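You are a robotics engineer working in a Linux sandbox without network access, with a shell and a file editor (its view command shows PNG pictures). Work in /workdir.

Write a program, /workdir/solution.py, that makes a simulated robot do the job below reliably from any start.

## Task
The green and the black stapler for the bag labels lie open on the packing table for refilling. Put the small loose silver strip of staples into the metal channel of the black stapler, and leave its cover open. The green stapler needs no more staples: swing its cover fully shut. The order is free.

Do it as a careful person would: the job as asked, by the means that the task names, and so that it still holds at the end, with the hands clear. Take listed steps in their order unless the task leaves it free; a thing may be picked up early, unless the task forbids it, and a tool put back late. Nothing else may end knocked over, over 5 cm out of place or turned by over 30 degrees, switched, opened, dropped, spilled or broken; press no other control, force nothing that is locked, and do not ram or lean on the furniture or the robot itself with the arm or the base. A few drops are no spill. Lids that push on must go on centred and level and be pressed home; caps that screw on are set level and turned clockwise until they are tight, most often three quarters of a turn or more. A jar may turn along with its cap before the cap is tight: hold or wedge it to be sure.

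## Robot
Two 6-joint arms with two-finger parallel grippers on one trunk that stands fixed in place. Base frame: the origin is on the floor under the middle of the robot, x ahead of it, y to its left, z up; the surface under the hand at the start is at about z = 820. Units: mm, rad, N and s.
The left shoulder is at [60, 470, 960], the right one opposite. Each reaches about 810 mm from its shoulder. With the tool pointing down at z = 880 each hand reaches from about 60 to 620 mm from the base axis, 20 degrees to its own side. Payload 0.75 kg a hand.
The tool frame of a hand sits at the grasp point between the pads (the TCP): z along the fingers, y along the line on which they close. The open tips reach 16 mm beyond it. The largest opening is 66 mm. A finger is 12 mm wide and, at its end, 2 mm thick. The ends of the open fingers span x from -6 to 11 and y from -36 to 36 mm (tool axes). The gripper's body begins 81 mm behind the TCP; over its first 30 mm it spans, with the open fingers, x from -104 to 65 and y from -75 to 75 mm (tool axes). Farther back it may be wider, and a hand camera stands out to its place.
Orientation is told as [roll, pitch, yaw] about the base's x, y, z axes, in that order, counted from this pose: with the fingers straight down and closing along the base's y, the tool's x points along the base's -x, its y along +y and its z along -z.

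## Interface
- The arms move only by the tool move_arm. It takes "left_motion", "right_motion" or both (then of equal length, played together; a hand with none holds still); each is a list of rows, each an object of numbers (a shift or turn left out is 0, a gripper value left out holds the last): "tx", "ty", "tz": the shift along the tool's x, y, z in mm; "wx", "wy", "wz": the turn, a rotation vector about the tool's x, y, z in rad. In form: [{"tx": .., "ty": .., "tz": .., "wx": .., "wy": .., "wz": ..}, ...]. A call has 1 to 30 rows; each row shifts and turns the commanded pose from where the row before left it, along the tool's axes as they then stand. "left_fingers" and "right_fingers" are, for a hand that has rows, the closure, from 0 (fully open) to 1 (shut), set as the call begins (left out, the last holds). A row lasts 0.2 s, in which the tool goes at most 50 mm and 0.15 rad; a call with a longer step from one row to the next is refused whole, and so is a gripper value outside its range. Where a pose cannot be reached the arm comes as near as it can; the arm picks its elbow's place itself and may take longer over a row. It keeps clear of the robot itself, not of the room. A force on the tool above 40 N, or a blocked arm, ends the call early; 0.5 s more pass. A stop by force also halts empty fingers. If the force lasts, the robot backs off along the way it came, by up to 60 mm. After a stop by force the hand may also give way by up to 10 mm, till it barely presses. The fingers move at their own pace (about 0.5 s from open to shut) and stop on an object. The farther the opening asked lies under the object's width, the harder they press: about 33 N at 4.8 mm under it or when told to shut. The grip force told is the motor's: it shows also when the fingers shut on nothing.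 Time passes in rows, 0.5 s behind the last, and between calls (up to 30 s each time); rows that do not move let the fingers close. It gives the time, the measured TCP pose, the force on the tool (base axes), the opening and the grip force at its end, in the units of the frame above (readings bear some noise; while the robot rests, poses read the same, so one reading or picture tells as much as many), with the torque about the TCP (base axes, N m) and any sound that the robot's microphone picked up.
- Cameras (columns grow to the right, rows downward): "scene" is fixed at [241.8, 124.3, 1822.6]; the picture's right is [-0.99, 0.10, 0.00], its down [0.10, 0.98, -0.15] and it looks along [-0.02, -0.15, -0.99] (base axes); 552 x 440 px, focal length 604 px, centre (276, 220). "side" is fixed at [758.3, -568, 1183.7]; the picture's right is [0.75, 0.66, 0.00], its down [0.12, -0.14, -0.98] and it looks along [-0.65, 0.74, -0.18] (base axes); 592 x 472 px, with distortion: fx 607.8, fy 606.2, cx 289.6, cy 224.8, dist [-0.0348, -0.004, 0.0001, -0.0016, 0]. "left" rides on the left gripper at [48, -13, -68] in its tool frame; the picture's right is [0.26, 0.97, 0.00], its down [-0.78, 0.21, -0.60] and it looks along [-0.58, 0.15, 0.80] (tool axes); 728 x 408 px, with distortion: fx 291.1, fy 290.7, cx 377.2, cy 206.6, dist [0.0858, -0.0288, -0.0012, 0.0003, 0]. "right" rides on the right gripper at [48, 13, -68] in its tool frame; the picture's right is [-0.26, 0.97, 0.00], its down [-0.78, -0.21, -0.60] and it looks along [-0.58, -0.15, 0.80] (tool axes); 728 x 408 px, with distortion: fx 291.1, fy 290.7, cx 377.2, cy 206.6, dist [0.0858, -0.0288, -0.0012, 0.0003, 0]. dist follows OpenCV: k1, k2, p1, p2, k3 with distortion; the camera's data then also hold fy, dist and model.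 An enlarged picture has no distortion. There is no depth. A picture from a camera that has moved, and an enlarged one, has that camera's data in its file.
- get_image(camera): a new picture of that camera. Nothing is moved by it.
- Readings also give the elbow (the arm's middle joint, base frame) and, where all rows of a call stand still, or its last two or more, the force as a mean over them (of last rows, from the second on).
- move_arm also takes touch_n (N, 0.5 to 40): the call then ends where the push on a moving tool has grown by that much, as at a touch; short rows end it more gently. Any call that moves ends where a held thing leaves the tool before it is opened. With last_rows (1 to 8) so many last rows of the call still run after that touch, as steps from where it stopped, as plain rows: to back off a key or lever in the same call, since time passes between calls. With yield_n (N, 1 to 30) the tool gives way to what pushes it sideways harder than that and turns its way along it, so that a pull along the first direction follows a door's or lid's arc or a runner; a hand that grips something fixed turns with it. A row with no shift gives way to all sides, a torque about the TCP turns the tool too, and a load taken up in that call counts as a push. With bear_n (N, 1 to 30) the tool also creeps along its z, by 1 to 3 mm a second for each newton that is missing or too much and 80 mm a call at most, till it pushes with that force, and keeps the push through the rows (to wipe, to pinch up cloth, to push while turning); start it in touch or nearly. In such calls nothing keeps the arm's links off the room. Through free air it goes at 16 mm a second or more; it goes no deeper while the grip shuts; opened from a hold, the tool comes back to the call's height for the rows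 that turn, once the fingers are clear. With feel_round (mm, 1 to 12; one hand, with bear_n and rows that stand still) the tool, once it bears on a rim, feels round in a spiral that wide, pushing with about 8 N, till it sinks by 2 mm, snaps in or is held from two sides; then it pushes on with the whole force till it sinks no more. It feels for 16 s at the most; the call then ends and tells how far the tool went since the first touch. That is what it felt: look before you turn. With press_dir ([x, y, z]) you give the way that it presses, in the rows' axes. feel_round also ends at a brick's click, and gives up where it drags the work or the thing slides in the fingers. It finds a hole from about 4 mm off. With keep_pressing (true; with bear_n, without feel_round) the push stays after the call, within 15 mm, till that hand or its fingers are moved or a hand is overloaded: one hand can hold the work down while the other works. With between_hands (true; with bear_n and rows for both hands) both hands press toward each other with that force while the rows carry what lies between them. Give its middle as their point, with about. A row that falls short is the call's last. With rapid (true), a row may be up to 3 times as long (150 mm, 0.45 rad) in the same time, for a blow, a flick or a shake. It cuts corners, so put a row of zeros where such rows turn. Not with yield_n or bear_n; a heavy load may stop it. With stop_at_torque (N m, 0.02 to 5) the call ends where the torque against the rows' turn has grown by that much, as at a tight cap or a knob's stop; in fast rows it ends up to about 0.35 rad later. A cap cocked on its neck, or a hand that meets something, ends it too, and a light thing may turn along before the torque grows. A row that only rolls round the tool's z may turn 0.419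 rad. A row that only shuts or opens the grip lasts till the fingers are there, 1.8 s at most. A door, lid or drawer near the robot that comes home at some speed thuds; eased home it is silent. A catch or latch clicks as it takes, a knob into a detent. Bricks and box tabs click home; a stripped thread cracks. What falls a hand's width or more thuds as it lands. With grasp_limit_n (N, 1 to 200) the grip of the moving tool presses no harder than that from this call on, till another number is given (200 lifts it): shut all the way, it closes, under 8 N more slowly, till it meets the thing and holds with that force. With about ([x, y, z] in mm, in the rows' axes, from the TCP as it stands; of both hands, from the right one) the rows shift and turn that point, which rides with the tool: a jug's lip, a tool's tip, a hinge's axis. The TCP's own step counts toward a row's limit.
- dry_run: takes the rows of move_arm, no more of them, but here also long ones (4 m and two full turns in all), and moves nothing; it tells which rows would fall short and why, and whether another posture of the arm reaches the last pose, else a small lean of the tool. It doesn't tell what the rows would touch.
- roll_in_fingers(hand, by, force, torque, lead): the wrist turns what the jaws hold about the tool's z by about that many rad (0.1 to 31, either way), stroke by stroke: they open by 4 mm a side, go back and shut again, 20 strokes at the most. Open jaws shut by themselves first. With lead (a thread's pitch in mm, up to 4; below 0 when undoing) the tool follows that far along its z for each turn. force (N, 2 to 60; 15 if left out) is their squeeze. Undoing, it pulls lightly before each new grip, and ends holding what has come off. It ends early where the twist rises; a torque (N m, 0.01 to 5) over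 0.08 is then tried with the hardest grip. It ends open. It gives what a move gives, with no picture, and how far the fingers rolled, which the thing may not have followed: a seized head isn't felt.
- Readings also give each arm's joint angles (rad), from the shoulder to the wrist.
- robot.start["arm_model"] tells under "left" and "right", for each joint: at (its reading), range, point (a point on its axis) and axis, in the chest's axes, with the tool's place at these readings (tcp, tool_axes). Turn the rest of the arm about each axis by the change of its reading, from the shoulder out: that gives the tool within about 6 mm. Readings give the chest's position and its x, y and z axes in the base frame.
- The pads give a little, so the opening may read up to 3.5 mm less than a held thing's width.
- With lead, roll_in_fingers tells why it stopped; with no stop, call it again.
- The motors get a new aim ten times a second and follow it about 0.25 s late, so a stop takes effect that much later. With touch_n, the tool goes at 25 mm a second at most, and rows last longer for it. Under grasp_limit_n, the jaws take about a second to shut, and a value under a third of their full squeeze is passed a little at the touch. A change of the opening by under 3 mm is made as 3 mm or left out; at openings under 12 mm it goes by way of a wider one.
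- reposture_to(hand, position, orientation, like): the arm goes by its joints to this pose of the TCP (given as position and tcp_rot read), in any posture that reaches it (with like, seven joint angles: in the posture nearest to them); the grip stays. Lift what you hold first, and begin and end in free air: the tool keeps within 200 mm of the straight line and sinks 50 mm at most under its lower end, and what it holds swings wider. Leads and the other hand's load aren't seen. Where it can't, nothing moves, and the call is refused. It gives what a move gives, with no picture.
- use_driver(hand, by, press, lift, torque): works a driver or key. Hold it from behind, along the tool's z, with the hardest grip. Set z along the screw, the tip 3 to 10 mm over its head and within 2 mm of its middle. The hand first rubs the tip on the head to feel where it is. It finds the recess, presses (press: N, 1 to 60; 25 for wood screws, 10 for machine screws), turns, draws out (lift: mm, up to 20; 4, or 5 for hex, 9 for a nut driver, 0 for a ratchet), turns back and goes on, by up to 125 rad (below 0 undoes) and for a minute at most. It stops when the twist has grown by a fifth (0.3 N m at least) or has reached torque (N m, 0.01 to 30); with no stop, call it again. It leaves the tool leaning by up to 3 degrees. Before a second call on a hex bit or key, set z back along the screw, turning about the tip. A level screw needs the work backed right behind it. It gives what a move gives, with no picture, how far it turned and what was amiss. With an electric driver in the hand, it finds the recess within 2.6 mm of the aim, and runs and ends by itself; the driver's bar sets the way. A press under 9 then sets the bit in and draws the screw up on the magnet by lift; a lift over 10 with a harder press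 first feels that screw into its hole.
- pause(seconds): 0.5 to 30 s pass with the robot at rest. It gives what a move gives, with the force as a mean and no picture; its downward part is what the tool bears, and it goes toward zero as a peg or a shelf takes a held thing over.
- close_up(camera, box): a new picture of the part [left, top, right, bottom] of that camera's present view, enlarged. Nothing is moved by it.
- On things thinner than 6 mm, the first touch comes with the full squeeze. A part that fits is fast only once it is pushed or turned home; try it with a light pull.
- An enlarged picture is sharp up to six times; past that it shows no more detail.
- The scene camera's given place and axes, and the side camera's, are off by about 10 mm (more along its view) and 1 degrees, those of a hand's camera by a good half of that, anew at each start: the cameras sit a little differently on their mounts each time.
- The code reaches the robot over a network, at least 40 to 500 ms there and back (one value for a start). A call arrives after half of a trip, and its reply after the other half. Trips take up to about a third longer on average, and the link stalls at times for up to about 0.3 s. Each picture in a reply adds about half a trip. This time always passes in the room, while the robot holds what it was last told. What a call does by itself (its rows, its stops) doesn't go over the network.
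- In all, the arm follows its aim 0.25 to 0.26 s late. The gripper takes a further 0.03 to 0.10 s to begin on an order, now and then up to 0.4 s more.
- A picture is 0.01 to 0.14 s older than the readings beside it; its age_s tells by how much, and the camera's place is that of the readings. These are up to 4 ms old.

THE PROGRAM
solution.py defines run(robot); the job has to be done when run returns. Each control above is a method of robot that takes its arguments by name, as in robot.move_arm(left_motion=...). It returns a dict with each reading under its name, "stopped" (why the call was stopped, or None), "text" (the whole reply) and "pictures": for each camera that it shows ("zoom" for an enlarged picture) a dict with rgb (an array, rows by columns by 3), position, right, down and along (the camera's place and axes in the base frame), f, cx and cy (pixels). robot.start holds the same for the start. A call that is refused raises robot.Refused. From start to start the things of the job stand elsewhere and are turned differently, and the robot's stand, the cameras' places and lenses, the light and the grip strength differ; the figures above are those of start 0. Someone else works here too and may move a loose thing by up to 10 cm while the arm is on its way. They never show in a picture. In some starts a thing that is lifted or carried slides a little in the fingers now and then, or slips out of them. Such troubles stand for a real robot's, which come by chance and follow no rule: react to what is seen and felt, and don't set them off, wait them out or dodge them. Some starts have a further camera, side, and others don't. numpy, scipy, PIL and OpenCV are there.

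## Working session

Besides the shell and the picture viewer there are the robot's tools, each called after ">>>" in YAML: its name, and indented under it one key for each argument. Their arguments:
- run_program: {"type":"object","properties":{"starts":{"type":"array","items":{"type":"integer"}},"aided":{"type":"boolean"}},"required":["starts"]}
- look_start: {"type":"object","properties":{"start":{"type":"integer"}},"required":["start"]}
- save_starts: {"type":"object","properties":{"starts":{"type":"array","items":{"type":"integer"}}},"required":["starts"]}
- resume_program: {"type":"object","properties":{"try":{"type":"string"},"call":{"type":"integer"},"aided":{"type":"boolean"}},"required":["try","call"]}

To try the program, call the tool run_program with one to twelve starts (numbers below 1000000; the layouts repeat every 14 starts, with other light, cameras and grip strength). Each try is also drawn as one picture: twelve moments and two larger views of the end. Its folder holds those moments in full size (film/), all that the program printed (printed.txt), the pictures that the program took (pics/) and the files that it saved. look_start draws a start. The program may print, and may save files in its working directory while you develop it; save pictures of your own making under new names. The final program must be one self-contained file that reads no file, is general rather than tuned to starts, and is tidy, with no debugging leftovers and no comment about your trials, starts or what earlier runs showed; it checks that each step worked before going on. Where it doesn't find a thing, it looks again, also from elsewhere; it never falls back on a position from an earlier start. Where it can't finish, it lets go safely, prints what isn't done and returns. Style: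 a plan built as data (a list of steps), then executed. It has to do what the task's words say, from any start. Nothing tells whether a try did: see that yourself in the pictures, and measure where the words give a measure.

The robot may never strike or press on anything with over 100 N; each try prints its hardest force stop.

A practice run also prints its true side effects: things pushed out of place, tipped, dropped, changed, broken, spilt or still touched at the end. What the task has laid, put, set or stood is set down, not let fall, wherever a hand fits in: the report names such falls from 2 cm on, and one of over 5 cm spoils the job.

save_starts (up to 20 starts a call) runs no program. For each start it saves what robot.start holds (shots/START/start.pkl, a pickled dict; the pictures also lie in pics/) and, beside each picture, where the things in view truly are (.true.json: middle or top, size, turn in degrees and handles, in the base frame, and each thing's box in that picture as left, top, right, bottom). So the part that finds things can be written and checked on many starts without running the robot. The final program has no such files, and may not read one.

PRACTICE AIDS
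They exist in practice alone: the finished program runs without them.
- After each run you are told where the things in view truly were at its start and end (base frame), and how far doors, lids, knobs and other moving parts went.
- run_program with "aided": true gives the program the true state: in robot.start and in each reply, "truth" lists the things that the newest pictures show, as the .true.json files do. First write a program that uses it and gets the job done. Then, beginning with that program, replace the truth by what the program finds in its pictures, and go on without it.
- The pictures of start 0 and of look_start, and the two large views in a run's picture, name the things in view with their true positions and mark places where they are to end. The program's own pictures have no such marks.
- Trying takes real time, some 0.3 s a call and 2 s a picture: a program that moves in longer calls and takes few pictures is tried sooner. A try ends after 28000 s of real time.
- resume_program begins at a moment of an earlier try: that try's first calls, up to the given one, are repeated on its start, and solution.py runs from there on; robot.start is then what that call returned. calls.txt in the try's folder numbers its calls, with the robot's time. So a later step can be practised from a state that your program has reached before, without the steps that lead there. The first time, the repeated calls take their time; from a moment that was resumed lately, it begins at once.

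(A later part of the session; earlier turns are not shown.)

View /workdir/view/m.png

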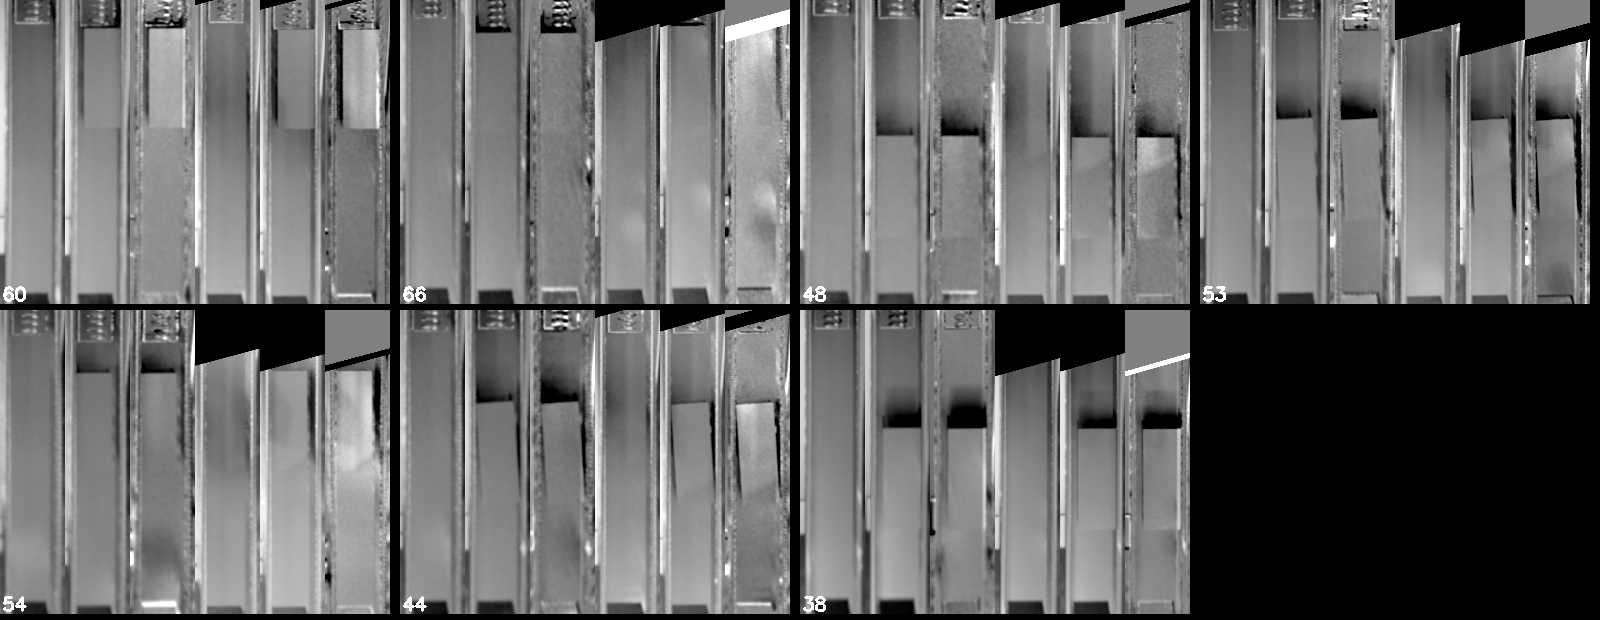

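```bash
cd /workdir && wc -l src/*.py && cat src/c_things.py
```

```text
  284 src/a_motion.py
  172 src/b_view.py
  187 src/c_things.py
  196 src/d_hand.py
  103 src/dev.py
  419 src/e_job.py
   55 src/f_plan.py
   51 src/t_data.py
    2 src/t_gonly.py
   32 src/t_green.py
   23 src/t_id.py
   11 src/t_job.py
   35 src/t_pick.py
    8 src/t_shape.py
   14 src/t_swing.py
   32 src/t_tumble.py
 1624 total


GREY, DARK, GREEN, WOOD, NOT_WOOD = range(5)


def colour_classes(view):
    """How well each pixel suits each of the five colour classes."""
    red, green, blue = np.moveaxis(np.log(view.soft), -1, 0)
    ramp = lambda values, zero, one: np.clip((values - zero) / (one - zero), 0, 1)
    warmth, lime, light = red - blue, green - red, (red + green + blue) / 3
    wood = (warmth > 0.25) & (lime > -0.35) & (lime < 0) & (view.free > 0.99)
    usual = [np.median(values[wood]) if wood.any() else 0.5 for values in (warmth, lime, light)]
    greenish = ramp(lime - usual[1], 0.15, 0.28) * ramp(green - blue, 0.25, 0.45)
    grey = ramp(warmth, 0.6 * usual[0], 0.25 * usual[0]) * (1 - greenish)
    dark = grey * ramp(light - usual[2], 0.1, -0.3)
    wood = (1 - grey) * (1 - greenish) * ramp(lime - usual[1], -0.25, -0.12)
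    classes = np.dstack([grey, dark, greenish, wood, 1 - wood]).astype(np.float32)
    classes[view.free < 0.99] = 0.4
    return classes


def lying(x, y, yaw):
    """The frame of something that lies on the table."""
    return pose([x, y, TABLE], turn(Z * yaw))


def hinged(points, angle):
    """Points of a part that turns about a stapler's pivot, at that angle or at each of several."""
    cos, sin = np.cos(angle)[..., None], np.sin(angle)[..., None]
    along, side, up = np.moveaxis(points, -1, 0)
    return np.stack([along * cos - up * sin, side + 0 * cos, along * sin + up * cos + Stapler.PIVOT], -1)


def rectangle(first, last, half, height):
    """The four edges of a level rectangle, the outside on the side of their normals when seen from above."""
    corners = np.array([[first, -half, height], [last, -half, height], [last, half, height], [first, half, height]])
    return np.stack([corners, np.roll(corners, -1, 0)], 1)


def mirrored(points):
    """The points of a thing's right side, followed by those of its left side in reverse order."""
    return np.vstack([points, np.array(points)[::-1] * [1, -1, 1]])


class Strip:
    """The strip of staples in one way of lying, its origin on the table under its middle. Parameters: x, y, yaw."""
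    name, LENGTH, WIDTH, HEIGHT, WIRE = "strip of staples", 25.0, 9.3, 5.0, 0.5
    coarse, least_score, least_support = np.array([1.5, 1.5, 0.08]), 0.55, 0.7
    bounds = np.array([[], []])

    def __init__(self, way):
        end = self.LENGTH / 2
        self.width, self.height = (self.HEIGHT, self.WIDTH) if way == "sideways" else (self.WIDTH, self.HEIGHT)
        self.anchor, self.marks = Z * self.height, block([-12, 12], [0], [self.height])
        self.slack = 0.15 if way == "sideways" else 0.03
        top, floor = (rectangle(-end, end, self.width / 2, height) for height in (self.height, self.WIRE))
        floor_ends = split(floor[[1, 3]] * [1, 0.7, 1], 1.5)
        if way == "upright":        # Pieces of its outline, each set with the face against which it doesn't show.
            self.parts = [(split(top, 2.5), None)]
        elif way == "sideways":
            self.parts = [(split(top, 1.5), floor[:, 0]), (floor_ends, top[:, 0]),
                          *((split(floor[[k]], 1.5), np.vstack([top[:, 0], floor[2 - k]])) for k in (0, 2))]
        else:
            self.parts = [(split(top[[0, 2]], 2.5), None), (floor_ends, None)]

    def body(self, params=None):
        return block([-self.LENGTH / 2, self.LENGTH / 2], [-self.width / 2, self.width / 2], [0, self.height])

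    def patches(self, params):
        """Groups of points, each with the colour class that it shows."""
        around = np.vstack([block([-12, -4, 4, 12], [-10, 10], [3]), block([-19, 19], [-4, 4], [3])])
        return [(block([-10, -5, 0, 5, 10], np.array([-0.27, 0, 0.27]) * self.width, [self.height]), GREY), (around, WOOD)]

    def edges(self, view, camera, params):
        """A function from the parameters to pieces of edge in the thing's frame, and their kinds."""
        hidden = lambda pieces, face: covered(view.pixels(face, camera), view.pixels(pieces.mean(1), camera))
        shown = np.vstack([pieces if face is None else pieces[~hidden(pieces, face)] for pieces, face in self.parts])
        return lambda _: shown, np.full(len(shown), GREY_RIM)


class Stapler:
    """A stapler, its origin under the pivot. Parameters: x, y, yaw, the angles of the cover and of the magazine."""
    PIVOT, WALL, FLOOR = 19.0, -2.5, -9.0       # The pivot's height; the channel's heights over the pivot's line.
    RISE, OPEN, SHUT = np.radians([14, 139, 18.5])
    anchor, marks = np.array([30, 0, 22]), block([0, 100], [0], [20])
    coarse, slack, least_score, least_support = np.array([3, 3, 0.04, 0.06, 0.002]), 0.1, 0.5, 0.6

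    def __init__(self, name, length, colour, lowest):
        self.name, self.length, self.colour = name, length, colour
        self.bounds = np.array([[lowest, self.RISE], [self.OPEN, self.RISE]])
        self.base = mirrored([[16, -12.4, 6.5], [length - 22, -12.4, 5.4], [length, -12.4, 3.9]])
        self.magazine = block([5, length - 6.8], [-6.9, 6.9], [self.WALL, -10.7])
        self.cover = mirrored([[along, -11.2, up] for along, up in (
            (5, -2.7), (length - 7, -2.7), (length - 0.5, 2.3), (length - 2.5, 9), (length - 24, 12.5), (5, 13))])

    def body(self, params):
        """Points all over the stapler, in its frame."""
        spots = np.linspace(-13, self.length, 18)
        return np.vstack([block(spots, [-13, 13], [6]), block([-13, 0, 13], [-15, 15], [19, 31]),
                          hinged(block(spots[2:] - 7, [-7, 7], [self.WALL]), params[4]),
                          hinged(block(spots[2:], [-12, 0, 12], [-3, 13]), params[3])])

    def patches(self, params):
        """Groups of points, each with the colour class that it shows."""
        spots = np.linspace(18, self.length - 10, 7)
        metal = np.vstack([hinged(block(spots, [-3, 3], [-4]), self.RISE), block(spots, [-8, 8], [5])])
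        nose = np.vstack([hinged(block([self.length - 14], [-3, 3], [-4]), self.RISE),
                          block([self.length - 6], [-8, 8], [4])])
        around = np.vstack([block(spots, [-30, 30], [15]), block([self.length + 25], [-8, 8], [20])])
        cover = hinged(block(spots + 4, [-7, 7], [5]), params[:, 3])
        beside = hinged(np.vstack([block(spots[2:], [-24, 24], [5]), block([self.length + 14], [-6, 6], [5])]), params[:, 3])
        behind = block([-30, -45, -60], [-6, 6], [10]) + X * self.length * np.minimum(np.cos(params[:, 3, None, None]), 0)
        return [(metal, NOT_WOOD), (nose, NOT_WOOD), (around, WOOD), (cover, self.colour), (beside, WOOD), (behind, WOOD)]

    def edges(self, view, camera, params):
        """A function from the parameters to pieces of edge in the thing's frame, and their kinds."""
        front = self.length - 6.8
        walls = rectangle(16, front, 6.85, self.WALL)
        cover, magazine = hinged(self.cover, params[3]), hinged(self.magazine, params[4])
        rim = GREEN_RIM if self.colour == GREEN else GREY_RIM
        parts = [(None, split(np.stack([self.base[:-1], self.base[1:]], 1), 7), GREY_RIM, [cover, magazine]),
                 (3, split(self.cover[outline(view, cover, camera)], 7), rim, []),
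                 (4, split(walls[[0, 2]], 7), STEP, [cover]),
                 (4, split(walls[[1]], 3), GREY_RIM, [cover]),
                 (4, split(rectangle(front - 15.5, front, 4.5, self.FLOOR + 5)[[3]], 3), STEP, [cover])]
        if view.f / np.linalg.norm(camera[:3, 3] - self.anchor) > 4:
            parts += [(4, split(rectangle(16, front - 3, 5.7, self.WALL)[[0, 2]], 4), LINE, [cover]),
                      (4, split(rectangle(12, 29.6, 4.4, -7)[:3], 3), LINE, [cover])]
        swung = lambda hinge, pieces, x: pieces if hinge is None else hinged(pieces, x[hinge])
        shown, kinds = [], []
        for hinge, pieces, kind, screens in parts:
            middles = view.pixels(swung(hinge, pieces, params).mean(1), camera)
            seen = pieces[:, :, 0].min(1) > 11
            for screen in screens:
                seen &= ~covered(view.pixels(screen, camera), middles)
            shown.append((hinge, pieces[seen]))
            kinds += [kind] * seen.sum()
        return lambda x: np.concatenate([swung(hinge, pieces, x) for hinge, pieces in shown]), np.array(kinds)


def spot(view, thing, low, high):
    """The parameters between the bounds with which the thing's colours suit the picture best, and a score from 0 to 1."""
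    low, high = np.array(low, float), np.array(high, float)
    classes = colour_classes(view)
    scale = view.f / abs(view.frame[2, 3] - TABLE)
    maps = [cv2.GaussianBlur(classes[..., k], (0, 0), max(0.8 * scale, 0.3)) for k in range(5)]

    def project(points, params):
        cos, sin = np.cos(params[:, 2:3]), np.sin(params[:, 2:3])
        x, y, z = np.moveaxis(points, -1, 0)
        return view.pixels(np.stack([params[:, :1] + x * cos - y * sin, params[:, 1:2] + x * sin + y * cos,
                                     TABLE + z + 0 * cos], -1))

    def scores(params):
        fits = [sample(maps[colour], project(points, params), 0.3).mean(1) for points, colour in thing.patches(params)]
        return np.prod(fits, 0) ** (2 / len(fits))

    cloud = RANDOM.uniform(low, high, (400000, len(low)))
    middles = project(thing.anchor[None], cloud)[:, 0]
    nearby = cv2.blur(maps[WOOD], (int(70 * scale) + 1,) * 2)
    cloud = cloud[np.argsort(-np.minimum(sample(maps[NOT_WOOD], middles), 0.6) * np.minimum(sample(nearby, middles), 0.3),
                             kind="stable")[:30000]]
    for step in (3.0, 2.0, 1.2, 0.7, 0.4, 0.2):
        best = cloud[np.argsort(-scores(cloud))[:200]]
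        jitter = RANDOM.normal(size=(4000, len(low))) * thing.coarse * step / 1.5
        cloud = np.vstack([best, np.clip(np.repeat(best, 20, 0) + jitter, low, high)])
    return best[0], scores(best[:1])[0]


def legs_up(view, camera):
    """Whether a strip seen lengthwise from that pose in its frame lies on its back: its legs then stand out beyond it."""
    points = block(-np.sign(camera[0, 3]) * np.linspace(13.3, 14.5, 7), np.arange(-80, 81) / 10, [Strip.HEIGHT])
    silvery = np.log(sample(view.soft, view.pixels(points, camera), 8.0)).reshape(7, -1, 3).mean(0) @ [-0.7, 0.3, 1.3]
    ridges = silvery[12:-12] - np.maximum(silvery[:-24], silvery[24:])
    return min(ridges[:35].max(), ridges[-35:].max()) > 0.13


def strip_end(view, frame):
    """For each place along the channel of the stapler at that frame, how clearly the end of a seated strip shows there.

    Seen from the pivot's side, its top is bright against the shade under it, across the whole width."""
    along = np.arange(33, 85, 0.2)
    points = hinged(block(along, np.linspace(-3.2, 3.2, 9), [Stapler.FLOOR + Strip.HEIGHT]), Stapler.RISE)
    pixels = view.pixels(carry(frame, points)).reshape(len(along), -1, 2)
    light = np.where(sample(view.free, pixels) > 0.99, np.log(sample(view.soft, pixels, 8.0).mean(-1)), np.nan)
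    steps = np.nan_to_num(light[6:] - light[:-6])
    return ndimage.maximum_filter1d(steps, 5, axis=0).min(1)
```

```bash
cd /workdir && cat src/e_job.py src/f_plan.py
```

```text
STRIP, SIDEWAYS_STRIP, UPTURNED_STRIP = Strip("upright"), Strip("sideways"), Strip("upturned")
BLACK_STAPLER = Stapler("black stapler", 123.0, DARK, Stapler.OPEN - 0.1)
GREEN_STAPLER = Stapler("green stapler", 104.5, GREEN, Stapler.SHUT)
WORK_AREA = np.array([385.0, 15.0, 0.0]), (215, 465)        # Its middle, and how far it reaches from there.
SAFE_HEIGHT = TABLE + 160.0
SWING = np.radians(60)                                      # How far the wrist turns the cover in one grip.
AJAR = Stapler.SHUT + np.radians(10)                        # Below this angle the cover is at its catch.
SEAT = 73.0                                                 # Where the strip's middle goes, counted from the pivot.
BY_SIDES, BY_ENDS = (0.0, np.pi), (np.pi / 2, -np.pi / 2)   # The hand's yaw against the strip's.
LEANS = np.radians([0, 4, 8, 12, 16, -4])                   # With these the hand also fits in at the channel.
STEEP_LEANS = np.radians([0, 8, 16, 24, 32, -8, -16, -24])
TUMBLE = np.radians([-38, 47])                              # The hand's lean before and after it turns the strip over.
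Home = namedtuple("Home", "view belief")                    # The last look before the first touch: from where, and what.


def limits(thing, middle, reach, twist=4.0):
    """The bounds of a thing's parameters if it lies within that reach and twist of a place."""
    return np.hstack([middle[:2] + np.outer([-1, 1], reach), middle[2] + np.array([[-twist], [twist]]), thing.bounds])


def green_part(view):
    """Which pixels of the picture show something green."""
    return cv2.GaussianBlur(colour_classes(view)[..., GREEN], (0, 0), 3) > 0.5


def holding(hold):
    """The hand's pose over the middle of the strip that it holds: so far ahead, so high, leaning by so much."""
    return tool_pose((hold[0], 0, hold[1]), 0.0, hold[2])


def channel(first, last):
    """The corners of that stretch of the channel, in the stapler's frame."""
    return hinged(block([first, last], [-7, 7], [Stapler.WALL]), Stapler.RISE)


def way_up(track, view):
    """The model of the strip that suits a close, lengthwise view of it."""
    track.advance(view)
    track.loosen([4, 4, 0])
    level, support = track.fit(view, STRIP)
    if track.fit(view, SIDEWAYS_STRIP)[1] > support:
        return SIDEWAYS_STRIP
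    return UPTURNED_STRIP if legs_up(view, track.camera(view, level.mean)) else STRIP


class Job:
    """The steps of the job and what they have found out."""

    def __init__(self, robot):
        self.robot = robot
        self.left, self.right = Hand(robot, "left"), Hand(robot, "right")
        self.places, self.tracks, self.surveyed = {}, {}, set()
        self.scene = self.home = self.hold = self.source = self.clearing = None
        self.shut = self.loaded = False

    # Finding things

    def rise(self, hand):
        """Takes the hand up to where nothing on the table is in its way."""
        if hand.pose[2, 3] < SAFE_HEIGHT - 30:
            back = backed(hand.pose, 45)
            above = hand.eased(raised(back, SAFE_HEIGHT - back[2, 3]), hand.pose[:3, 3])
            hand.follow(between(hand.pose, back) + between(back, above))
        hand.regain_command()

    def park(self, hand):
        """Takes the hand to its own side, out of the scene camera's view of the table."""
        goal = tool_pose([300, 520 if hand is self.left else -520, TABLE + 280], 0.0)
        if np.linalg.norm(hand.pose[:3, 3] - goal[:3, 3]) > 40:
            self.rise(hand)
            hand.go(goal, step=40)

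    def overview(self):
        """Notes roughly where the things lie, as the scene camera shows them."""
        for hand in (self.left, self.right):
            self.park(hand)
        self.scene = View(self.robot.get_image(camera="scene")["pictures"]["scene"])
        for thing in (STRIP, BLACK_STAPLER, GREEN_STAPLER):
            params, score = spot(self.scene, thing, *limits(thing, *WORK_AREA))
            if score > thing.least_score:
                self.places[thing] = params

    def guesses(self, hand, thing):
        """Where to look for a thing: where it was last seen, where the scene camera shows it now, then all over."""
        for anew in (False, False, True, False):
            if anew:
                self.overview()
            if thing in self.places:
                yield self.places.pop(thing)
        side = 1 if hand is self.left else -1
        for x, y in ((330, 60), (330, 200), (330, 340), (430, 270), (430, 130), (400, 0)):
            yield np.r_[x, side * y, hand.bearing(np.array([x, side * y, 0])), thing.bounds[1]]

    def lookout(self, hand, thing, params):
        """A pose from which the hand's camera sees the thing well: a stapler from the side, against the table."""
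        point = carry(lying(*params[:3]), thing.anchor)
        yaw = hand.bearing(point)
        if isinstance(thing, Stapler):
            yaw = min(params[2] + np.array([1.7, -1.7]), key=lambda angle: abs(wrapped(angle - yaw / 3)))
        return hand.aimed(point, yaw, 270)

    def sightings(self, hand, thing, *other_models):
        """Searches with the hand's camera, and gives a track wherever the thing seems to be."""
        for params in self.guesses(hand, thing):
            self.rise(hand)
            hand.go(self.lookout(hand, thing, params), step=40)
            if not hand.calibrated:
                hand.calibrate()
            if abs(hand.opening - 14) > 6:
                hand.grip(14)
            view = hand.look()
            for model in (thing, *other_models):
                track = Track(hand, model, params)
                if track.locate(view, *limits(model, params, 140)) and track.confirm(view):
                    self.tracks[thing], self.places[thing] = track, track.params
                    yield track
                    break
        raise Setback(f"the {thing.name} isn't to be found within reach")

    def sight(self, thing, margin, points=None):
        """Checks that the thing is where it's expected, and refines its place."""
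        track = self.tracks[thing]
        view = track.look(track.thing.body(track.params) if points is None else points, margin)
        if self.hold is not None:
            view.hide(carry(inverse(holding(self.hold)), STRIP.body() * [1.2, 1.05, 1.2]), self.left.mount, 3)
        if not track.match(view):
            self.surveyed.discard(thing)
            raise Setback(f"the {thing.name} isn't where it was")
        self.places[thing] = track.params
        return view

    def survey(self, hand, thing):
        """Finds a stapler and looks at it from two places, which also shows how the hand's readings are turned."""
        if thing not in self.surveyed:
            track = next(self.sightings(hand, thing))
            centre = self.lookout(hand, thing, track.params)
            for shift in (45, -45):
                hand.go(hand.eased(centre @ pose(Y * shift), track.frame[:3, 3], 0.9))
                self.sight(thing, 15)
            self.surveyed.add(thing)

    # The green stapler

    def pinch_cover(self):
        """Takes the cover of the green stapler by its sides, with the whole length of the pads."""
        hand, track = self.right, self.tracks[GREEN_STAPLER]

        def hold(back):
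            angle = track.params[3]
            pads = tool_pose(hinged(np.array([[76.0, 0, 5]]), angle)[0], 0.0, np.clip(angle - 0.85, -0.5, 0.52))
            return track.read(backed(track.frame @ pads @ TIP, back))

        home = Home(hand.pose, track.belief)
        hand.grip(55)
        hand.go(hold(85))
        self.sight(GREEN_STAPLER, 15)
        hand.settle(hold(0), [2, 1, 2])
        hand.grip(0, grasp_limit_n=25)
        require(18 < hand.opening < 28, "the fingers didn't close on the cover")
        self.home = self.home or home

    def strayed(self):
        """How far the green stapler lies from where it was first taken hold of."""
        now, then = self.tracks[GREEN_STAPLER].frame, lying(*self.home.belief.mean[6:9])
        return np.linalg.norm(carry(now, Stapler.marks) - carry(then, Stapler.marks), axis=1).max()

    def slide_back(self):
        """Slides the pinched stapler back to its place, if need be."""
        hand, track, place = self.right, self.tracks[GREEN_STAPLER], self.home.belief.mean[6:9]
        if self.strayed() > 12:
            hand.go(track.read(lying(*place) @ inverse(track.frame) @ track.true(hand.pose)), step=8)
            track.belief.mean[6:9] = place

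    def swing_cover(self):
        """Turns the pinched cover as far as the wrist allows, or till it clicks or slips in the fingers, and lets go."""
        hand, track = self.right, self.tracks[GREEN_STAPLER]
        start, first = track.true(hand.pose), track.params[3]
        pivot, axis = carry(track.frame, Z * Stapler.PIVOT), track.frame[:3, 1]
        angle, last = first, first - SWING if first - SWING > AJAR else Stapler.SHUT - np.radians(10)
        held = seen = green_part(hand.look(masked=False))
        hand.clicked &= first < AJAR
        while angle > last and not hand.clicked and (seen & held).sum() > 0.63 * (seen | held).sum():
            goals = angle - 0.045 * np.arange(1, np.clip((angle - max(last, Stapler.SHUT + 0.08)) / 0.045, 1, 5) + 1)
            hand.follow([track.read(about(pivot, axis * (first - goal)) @ start) for goal in goals])
            angle, seen = goals[-1], green_part(hand.look(masked=False))
        hand.grip(55)
        hand.go(backed(hand.pose, 85))

    def review_cover(self):
        """Looks at the green stapler from the same pose as before: with the same error of the hand, a shift shows."""
        hand, track = self.right, self.tracks[GREEN_STAPLER]
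        hand.go(self.home.view)
        track.belief, track.seen_from = self.home.belief, None
        view = hand.look()
        require(track.locate(view, *limits(GREEN_STAPLER, track.params, 140, 0.6)) and track.confirm(view),
                "the green stapler isn't in sight")
        self.sight(GREEN_STAPLER, 20)
        self.shut = hand.clicked and track.params[3] < AJAR and self.strayed() < 30

    # The black stapler's channel

    def seat(self, hold, height=0.0):
        """The true pose of the hand that holds the strip in line with the channel, its tips that high over the walls."""
        magazine = self.tracks[BLACK_STAPLER].frame @ pose(Z * Stapler.PIVOT, turn(-Y * Stapler.RISE))
        return magazine @ holding((SEAT + hold[0], Stapler.WALL + height + 5 * abs(np.sin(hold[2])), hold[2]))

    def room(self, frame, opening):
        """How far the left hand, at that true pose, is from the black stapler."""
        track = self.tracks[BLACK_STAPLER]
        return clearance(carry(track.frame, BLACK_STAPLER.body(track.params)), frame, opening)

    def inspect_channel(self):
        """Looks into the channel from two places; a strip's end that both show at the same place is that of a seated one."""
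        hand, track = self.left, self.tracks[BLACK_STAPLER]
        lean = next((lean for lean in LEANS if hand.chain.ease(track.read(self.seat((0, 0, lean)))) > 1.0), LEANS.max())
        stops, ends = [(-28, 35, 10), (0, 18, 8)], []
        if np.linalg.norm(hand.pose[:3, 3] - self.seat((0, 0, lean))[:3, 3]) > 60:
            self.rise(hand)
            stops.insert(0, (0, 90, 20))
        hand.grip(45)
        for ahead, height, margin in stops:
            goal = self.seat((ahead, 0, lean), height)
            hand.go(hand.eased(track.read(goal), goal[:3, 3] - Z * height, 0.9))
            view = self.sight(BLACK_STAPLER, margin, channel(5, 116))
            ends.append(strip_end(view, track.frame))
        self.loaded = np.minimum(*ends[-2:]).max() > 0.15

    # The strip

    def grasp(self, yaw, lean, roll):
        """The true pose of the hand with its fingertips beside the strip, just clear of the table."""
        track = self.tracks[STRIP]
        height = max(1.5, 0.9 + 5 * abs(np.sin(lean))) + self.span(yaw) / 2 * abs(np.sin(roll))
        return track.frame @ tool_pose(Z * (height + (track.thing.height - Strip.HEIGHT) / 2), yaw, lean, roll)

    def span(self, yaw):
        """The strip's size between the fingers of a hand at that yaw."""
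        return Strip.LENGTH if yaw in BY_ENDS else self.tracks[STRIP].thing.width

    def choose_grasp(self, yaws=BY_SIDES, leans=LEANS):
        """The yaw, lean and roll that keep the hand clear of the stapler and the elbow bent, here and at the channel."""
        chain, options = self.left.chain, []
        for lean in leans:
            there = chain.ease(self.tracks[BLACK_STAPLER].read(self.seat((0, 0, lean)))) if leans is LEANS else 1.0
            for yaw, roll in product(yaws, np.radians([0, 3, -3, 6, -6, 9, -9])):
                frame = self.grasp(yaw, lean, roll)
                angles = chain.posture(self.tracks[STRIP].read(frame))
                room = min(self.room(backed(frame, back), self.span(yaw) + 9) for back in (0, 25, 50))
                if angles is not None and angles[2] > 0.7 and room > 2:
                    cost = (15 * max(0.95 - angles[2], 0) + 15 * max(0.95 - there, 0) + max(20 - room, 0) / 6
                            + 3 * abs(lean) + 10 * abs(roll)
                            + 0.1 * angles[5] ** 2 + 0.2 * abs(angles[5] - self.left.angles[5]))
                    options.append((cost, yaw, lean, roll))
        return min(options)[1:] if options else None

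    def any_grasp(self):
        """A grasp that will do at least to fetch the strip to a better place."""
        return self.choose_grasp() or self.choose_grasp(BY_SIDES + BY_ENDS, STEEP_LEANS)

    def hover(self, way):
        """Brings the hand some way over that grasp; it travels and turns higher up."""
        hand, track = self.left, self.tracks[STRIP]
        goal = hand.eased(track.read(backed(self.grasp(*way), 55)), track.frame[:3, 3], 0.8)
        step = inverse(hand.pose) @ goal
        if np.linalg.norm(step[:3, 3]) > 40 or np.linalg.norm(turn_of(step)) > 0.35:
            self.rise(hand)
            hand.go(hand.eased(raised(goal, 85), track.frame[:3, 3]))
        hand.settle(goal, [4, 4, 4])

    def find_strip(self):
        """Finds the strip, and tells from close by which way up it lies."""
        for track in self.sightings(self.left, STRIP, SIDEWAYS_STRIP):
            way = self.any_grasp()
            if way:
                self.hover(way)
                if track.locate(track.look(track.thing.body(), 35), *limits(track.thing, track.params, 30)):
                    view = track.look(track.thing.body(), 14)
                    track.thing = way_up(track, view)
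                    if track.match(view):
                        return

    def take_strip(self, way):
        """Closes in on the strip, looking all the way, and lifts it a little."""
        hand, track = self.left, self.tracks[STRIP]
        require(way, "the hand can't get at the strip")
        hand.grip(self.span(way[0]) + 9)
        self.hover(way)
        self.sight(STRIP, 18)
        for back, tolerance in ((22, [3, 3, 2]), (8, [2, 1, 1.5]), (0, [1.5, 0.8, 0.6])):
            hand.settle(track.read(backed(self.grasp(*way), back)), tolerance)
            self.sight(STRIP, 5 + back / 4)
        hand.settle(track.read(self.grasp(*way)), [2, 1, 0.7])
        hand.grip(0, grasp_limit_n=15)
        self.source = track.frame @ pose(axes=turn(Z * way[0]))
        held = inverse(self.source) @ track.true(hand.pose)
        self.hold = np.array([held[0, 3], held[2, 3], np.arcsin(held[0, 2])])
        hand.go(raised(hand.pose, 9))
        require(abs(hand.opening + 1 - self.span(way[0])) < 2.5, "the fingers don't hold the strip")

    def release(self):
        """Opens the left hand a little, to let the strip go."""
        self.left.grip(self.left.opening + 12)
        self.hold = None

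    def route(self, goal):
        """A path for the left hand to above a true pose, around the black stapler's cover and low over the table."""
        hand, track = self.left, self.tracks[BLACK_STAPLER]
        seat = self.seat(self.hold, 10)[:3, 3]
        start, end = (raised(frame, seat[2] - frame[2, 3]) for frame in (track.true(hand.pose), goal))
        detours = [[(SEAT, 50)], [(20, 90)], [(-30, 130)], [(-90, 140), (40, 70)], [(-210, 130), (-40, 130), (SEAT, 50)]]
        options = []
        for detour, side in [([], 1), *product(detours, (1, -1))]:
            points = [carry(track.frame, [along, side * apart, seat[2] - TABLE]) for along, apart in detour]
            points.sort(key=lambda point: np.linalg.norm(point - start[:3, 3]) - np.linalg.norm(point - end[:3, 3]))
            for late in range(len(points) + 1):
                stops = [start, *(pose(point, (start if k < late else end)[:3, :3]) for k, point in enumerate(points)), end]
                path = [start] + [frame for a, b in zip(stops, stops[1:]) for frame in hand.chain.line(a, b, 15)]
                rooms = np.array([self.room(frame, hand.opening) for frame in path])
                excused = np.array([max(0, 80 - np.linalg.norm(frame[:3, 3] - seat)) / 4 for frame in path])
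                ease = min(hand.chain.ease(track.read(frame)) for frame in path[::3])
                cost = max(30 - (rooms + excused).min(), 0) + 40 * max(0.9 - ease, 0) + 0.05 * len(path)
                options.append((cost, len(options), path, rooms))
        path, rooms = min(options)[2:]
        return [track.read(raised(frame, -np.clip(room - 25, 0, seat[2] - TABLE - 12))) for frame, room in zip(path, rooms)]

    def set_down(self, place):
        """Puts the held strip on the table, with the hand turned like that frame."""
        hand, goal = self.left, place @ holding(self.hold)
        hand.follow(self.route(goal) + [self.tracks[STRIP].read(raised(goal, 10))])
        hand.touch_down(25)
        self.release()
        self.places[STRIP] = np.r_[place[:2, 3], turn_of(place)[2]]

    def roomy(self, place, leans):
        """Whether the hand, turned like that frame on the table, can come down on it and lean by these angles."""
        frames = [backed(place @ holding((0, 5, lean)), back) for lean in leans for back in (0, 55)]
        postures = (self.left.chain.posture(frame) for frame in frames)
        return (all(self.room(frame, 40) > 45 for frame in frames)
                and all(angles is not None and angles[2] > 1.1 and abs(angles[5]) < 2.6 for angles in postures))

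    def find_clearing(self):
        """Two frames at a bare spot: how the hand is turned there to tumble the strip, and to hold it by its sides."""
        wood = colour_classes(self.scene)[..., WOOD]

        def bareness(place):
            swept = carry(place, block(range(-130, 186, 15), range(-75, 76, 15), [0]))
            return sample(wood, self.scene.pixels(swept[swept[:, 0] > place[0, 3] - 40]), 0.8).mean()

        places = [lying(*params) for params in product((280, 310, 340), range(160, 401, 30), np.arange(12) * np.pi / 6)]
        for place in sorted(places, key=bareness, reverse=True):
            for crosswise in (place @ pose(axes=turn(Z * yaw)) for yaw in BY_ENDS):
                if self.roomy(crosswise, [0, STEEP_LEANS.max()]) and self.roomy(place, [0, *TUMBLE]):
                    return place, crosswise
        raise Setback("there is no room to turn the strip over")

    def tumble_strip(self, yaw):
        """Takes the strip by its ends and turns it onto its next side."""
        hand, track = self.left, self.tracks[STRIP]
        self.take_strip((yaw, TUMBLE[0], 0.0))
        start, axis = track.true(hand.pose), -self.source[:3, 1] * np.ptp(TUMBLE)
        shares = np.arange(1, 17) / 16
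        hand.follow([track.read(raised(about(start[:3, 3], axis * share) @ start, 9 * share)) for share in shares])
        hand.touch_down(35)
        self.release()

    def right_strip(self):
        """Sees to it that the strip stands on its legs, with room for the fingers at its sides."""
        for _ in range(7):
            track = self.tracks[STRIP]
            if track.thing is STRIP and self.choose_grasp():
                return
            place, crosswise = self.clearing = self.clearing or self.find_clearing()
            offset = inverse(track.frame) @ place
            yaw = min(BY_ENDS, key=lambda angle: abs(wrapped(angle - turn_of(offset)[2])))
            if np.linalg.norm(offset[:3, 3]) < 30 and abs(wrapped(yaw - turn_of(offset)[2])) < 0.2:
                self.tumble_strip(yaw)
            else:
                way = self.any_grasp()
                self.take_strip(way)
                self.set_down(place if way[0] in BY_ENDS else crosswise)
            self.find_strip()
        raise Setback("the strip doesn't come to stand on its legs")

    def pick_strip(self):
        """Takes the strip by its sides, in a way that suits the channel."""
        self.take_strip(self.choose_grasp())

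    def carry_strip(self):
        """Brings the strip over the channel, and checks that the stapler is still in its place."""
        self.left.follow(self.route(self.seat(self.hold, 10)))
        self.sight(BLACK_STAPLER, 8, channel(5, 116))

    def insert_strip(self):
        """Lowers the strip till the fingertips nearly touch the channel's walls, and lets it go."""
        hand, track = self.left, self.tracks[BLACK_STAPLER]
        for height, tolerance in ((4.0, [4, 0.5, 1.0]), (0.9, [5, 0.3, 0.6])):
            hand.settle(track.read(self.seat(self.hold, height)), tolerance)
            self.sight(BLACK_STAPLER, 4, channel(25, SEAT + 10))
        hand.settle(track.read(self.seat(self.hold, 0.9)), [5, 0.35, 0.7])
        require(hand.opening > 5, "the fingers don't hold the strip")
        self.release()
        track.loosen([2, 2, 0.02, 0, 0])
        hand.go(backed(hand.pose, 20))

    def let_go(self, hand):
        """After a setback: sets down what the hand still holds, and withdraws it."""
        if hand is self.left and self.hold is not None:
            if hand.opening > 2:
                hand.go(raised(hand.pose, 10))
                hand.regain_command()
                self.set_down(self.source)
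            else:
                self.hold, self.places[STRIP] = None, np.r_[hand.pose[:2, 3], 0]
        elif hand is self.right:
            self.surveyed.discard(GREEN_STAPLER)
            hand.grip(55)
        self.rise(hand)


Task = namedtuple("Task", "goal hand done steps")
ATTEMPTS = 6


def make_plan(job):
    """The tasks: what each is to bring about, its hand, the test that it's done, and its steps with their arguments."""
    swing = [(job.pinch_cover,), (job.slide_back,), (job.swing_cover,), (job.review_cover,)]
    return [
        Task("shut the green stapler", job.right, lambda: job.shut, [
            (job.survey, job.right, GREEN_STAPLER),
            *swing,
            *swing]),
        Task("put the strip into the black stapler", job.left, lambda: job.loaded, [
            (job.survey, job.left, BLACK_STAPLER),
            (job.inspect_channel,),
            (job.find_strip,),
            (job.right_strip,),
            (job.pick_strip,),
            (job.carry_strip,),
            (job.insert_strip,),
            (job.inspect_channel,)])]


def attempt(robot, steps, done=lambda: False):
    """Runs the steps till they are through, the task is done, or one of them fails."""
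    try:
        for action, *arguments in steps:
            action(*arguments)
            if done():
                break
    except (Setback, robot.Refused, np.linalg.LinAlgError) as trouble:
        print(f"{action.__name__}: {trouble}")
        return False
    return True


def insist(robot, *step):
    """Tries a single step a few times, till it works."""
    return any(attempt(robot, [step]) for _ in range(3))


def run(robot):
    job = Job(robot)
    plan = make_plan(job)
    for task in plan:
        for _ in range(ATTEMPTS):
            if not attempt(robot, task.steps, task.done):
                insist(robot, job.let_go, task.hand)
            if task.done():
                break
        insist(robot, job.park, task.hand)
    for task in plan:
        print("Done:" if task.done() else "Not done:", task.goal)
```

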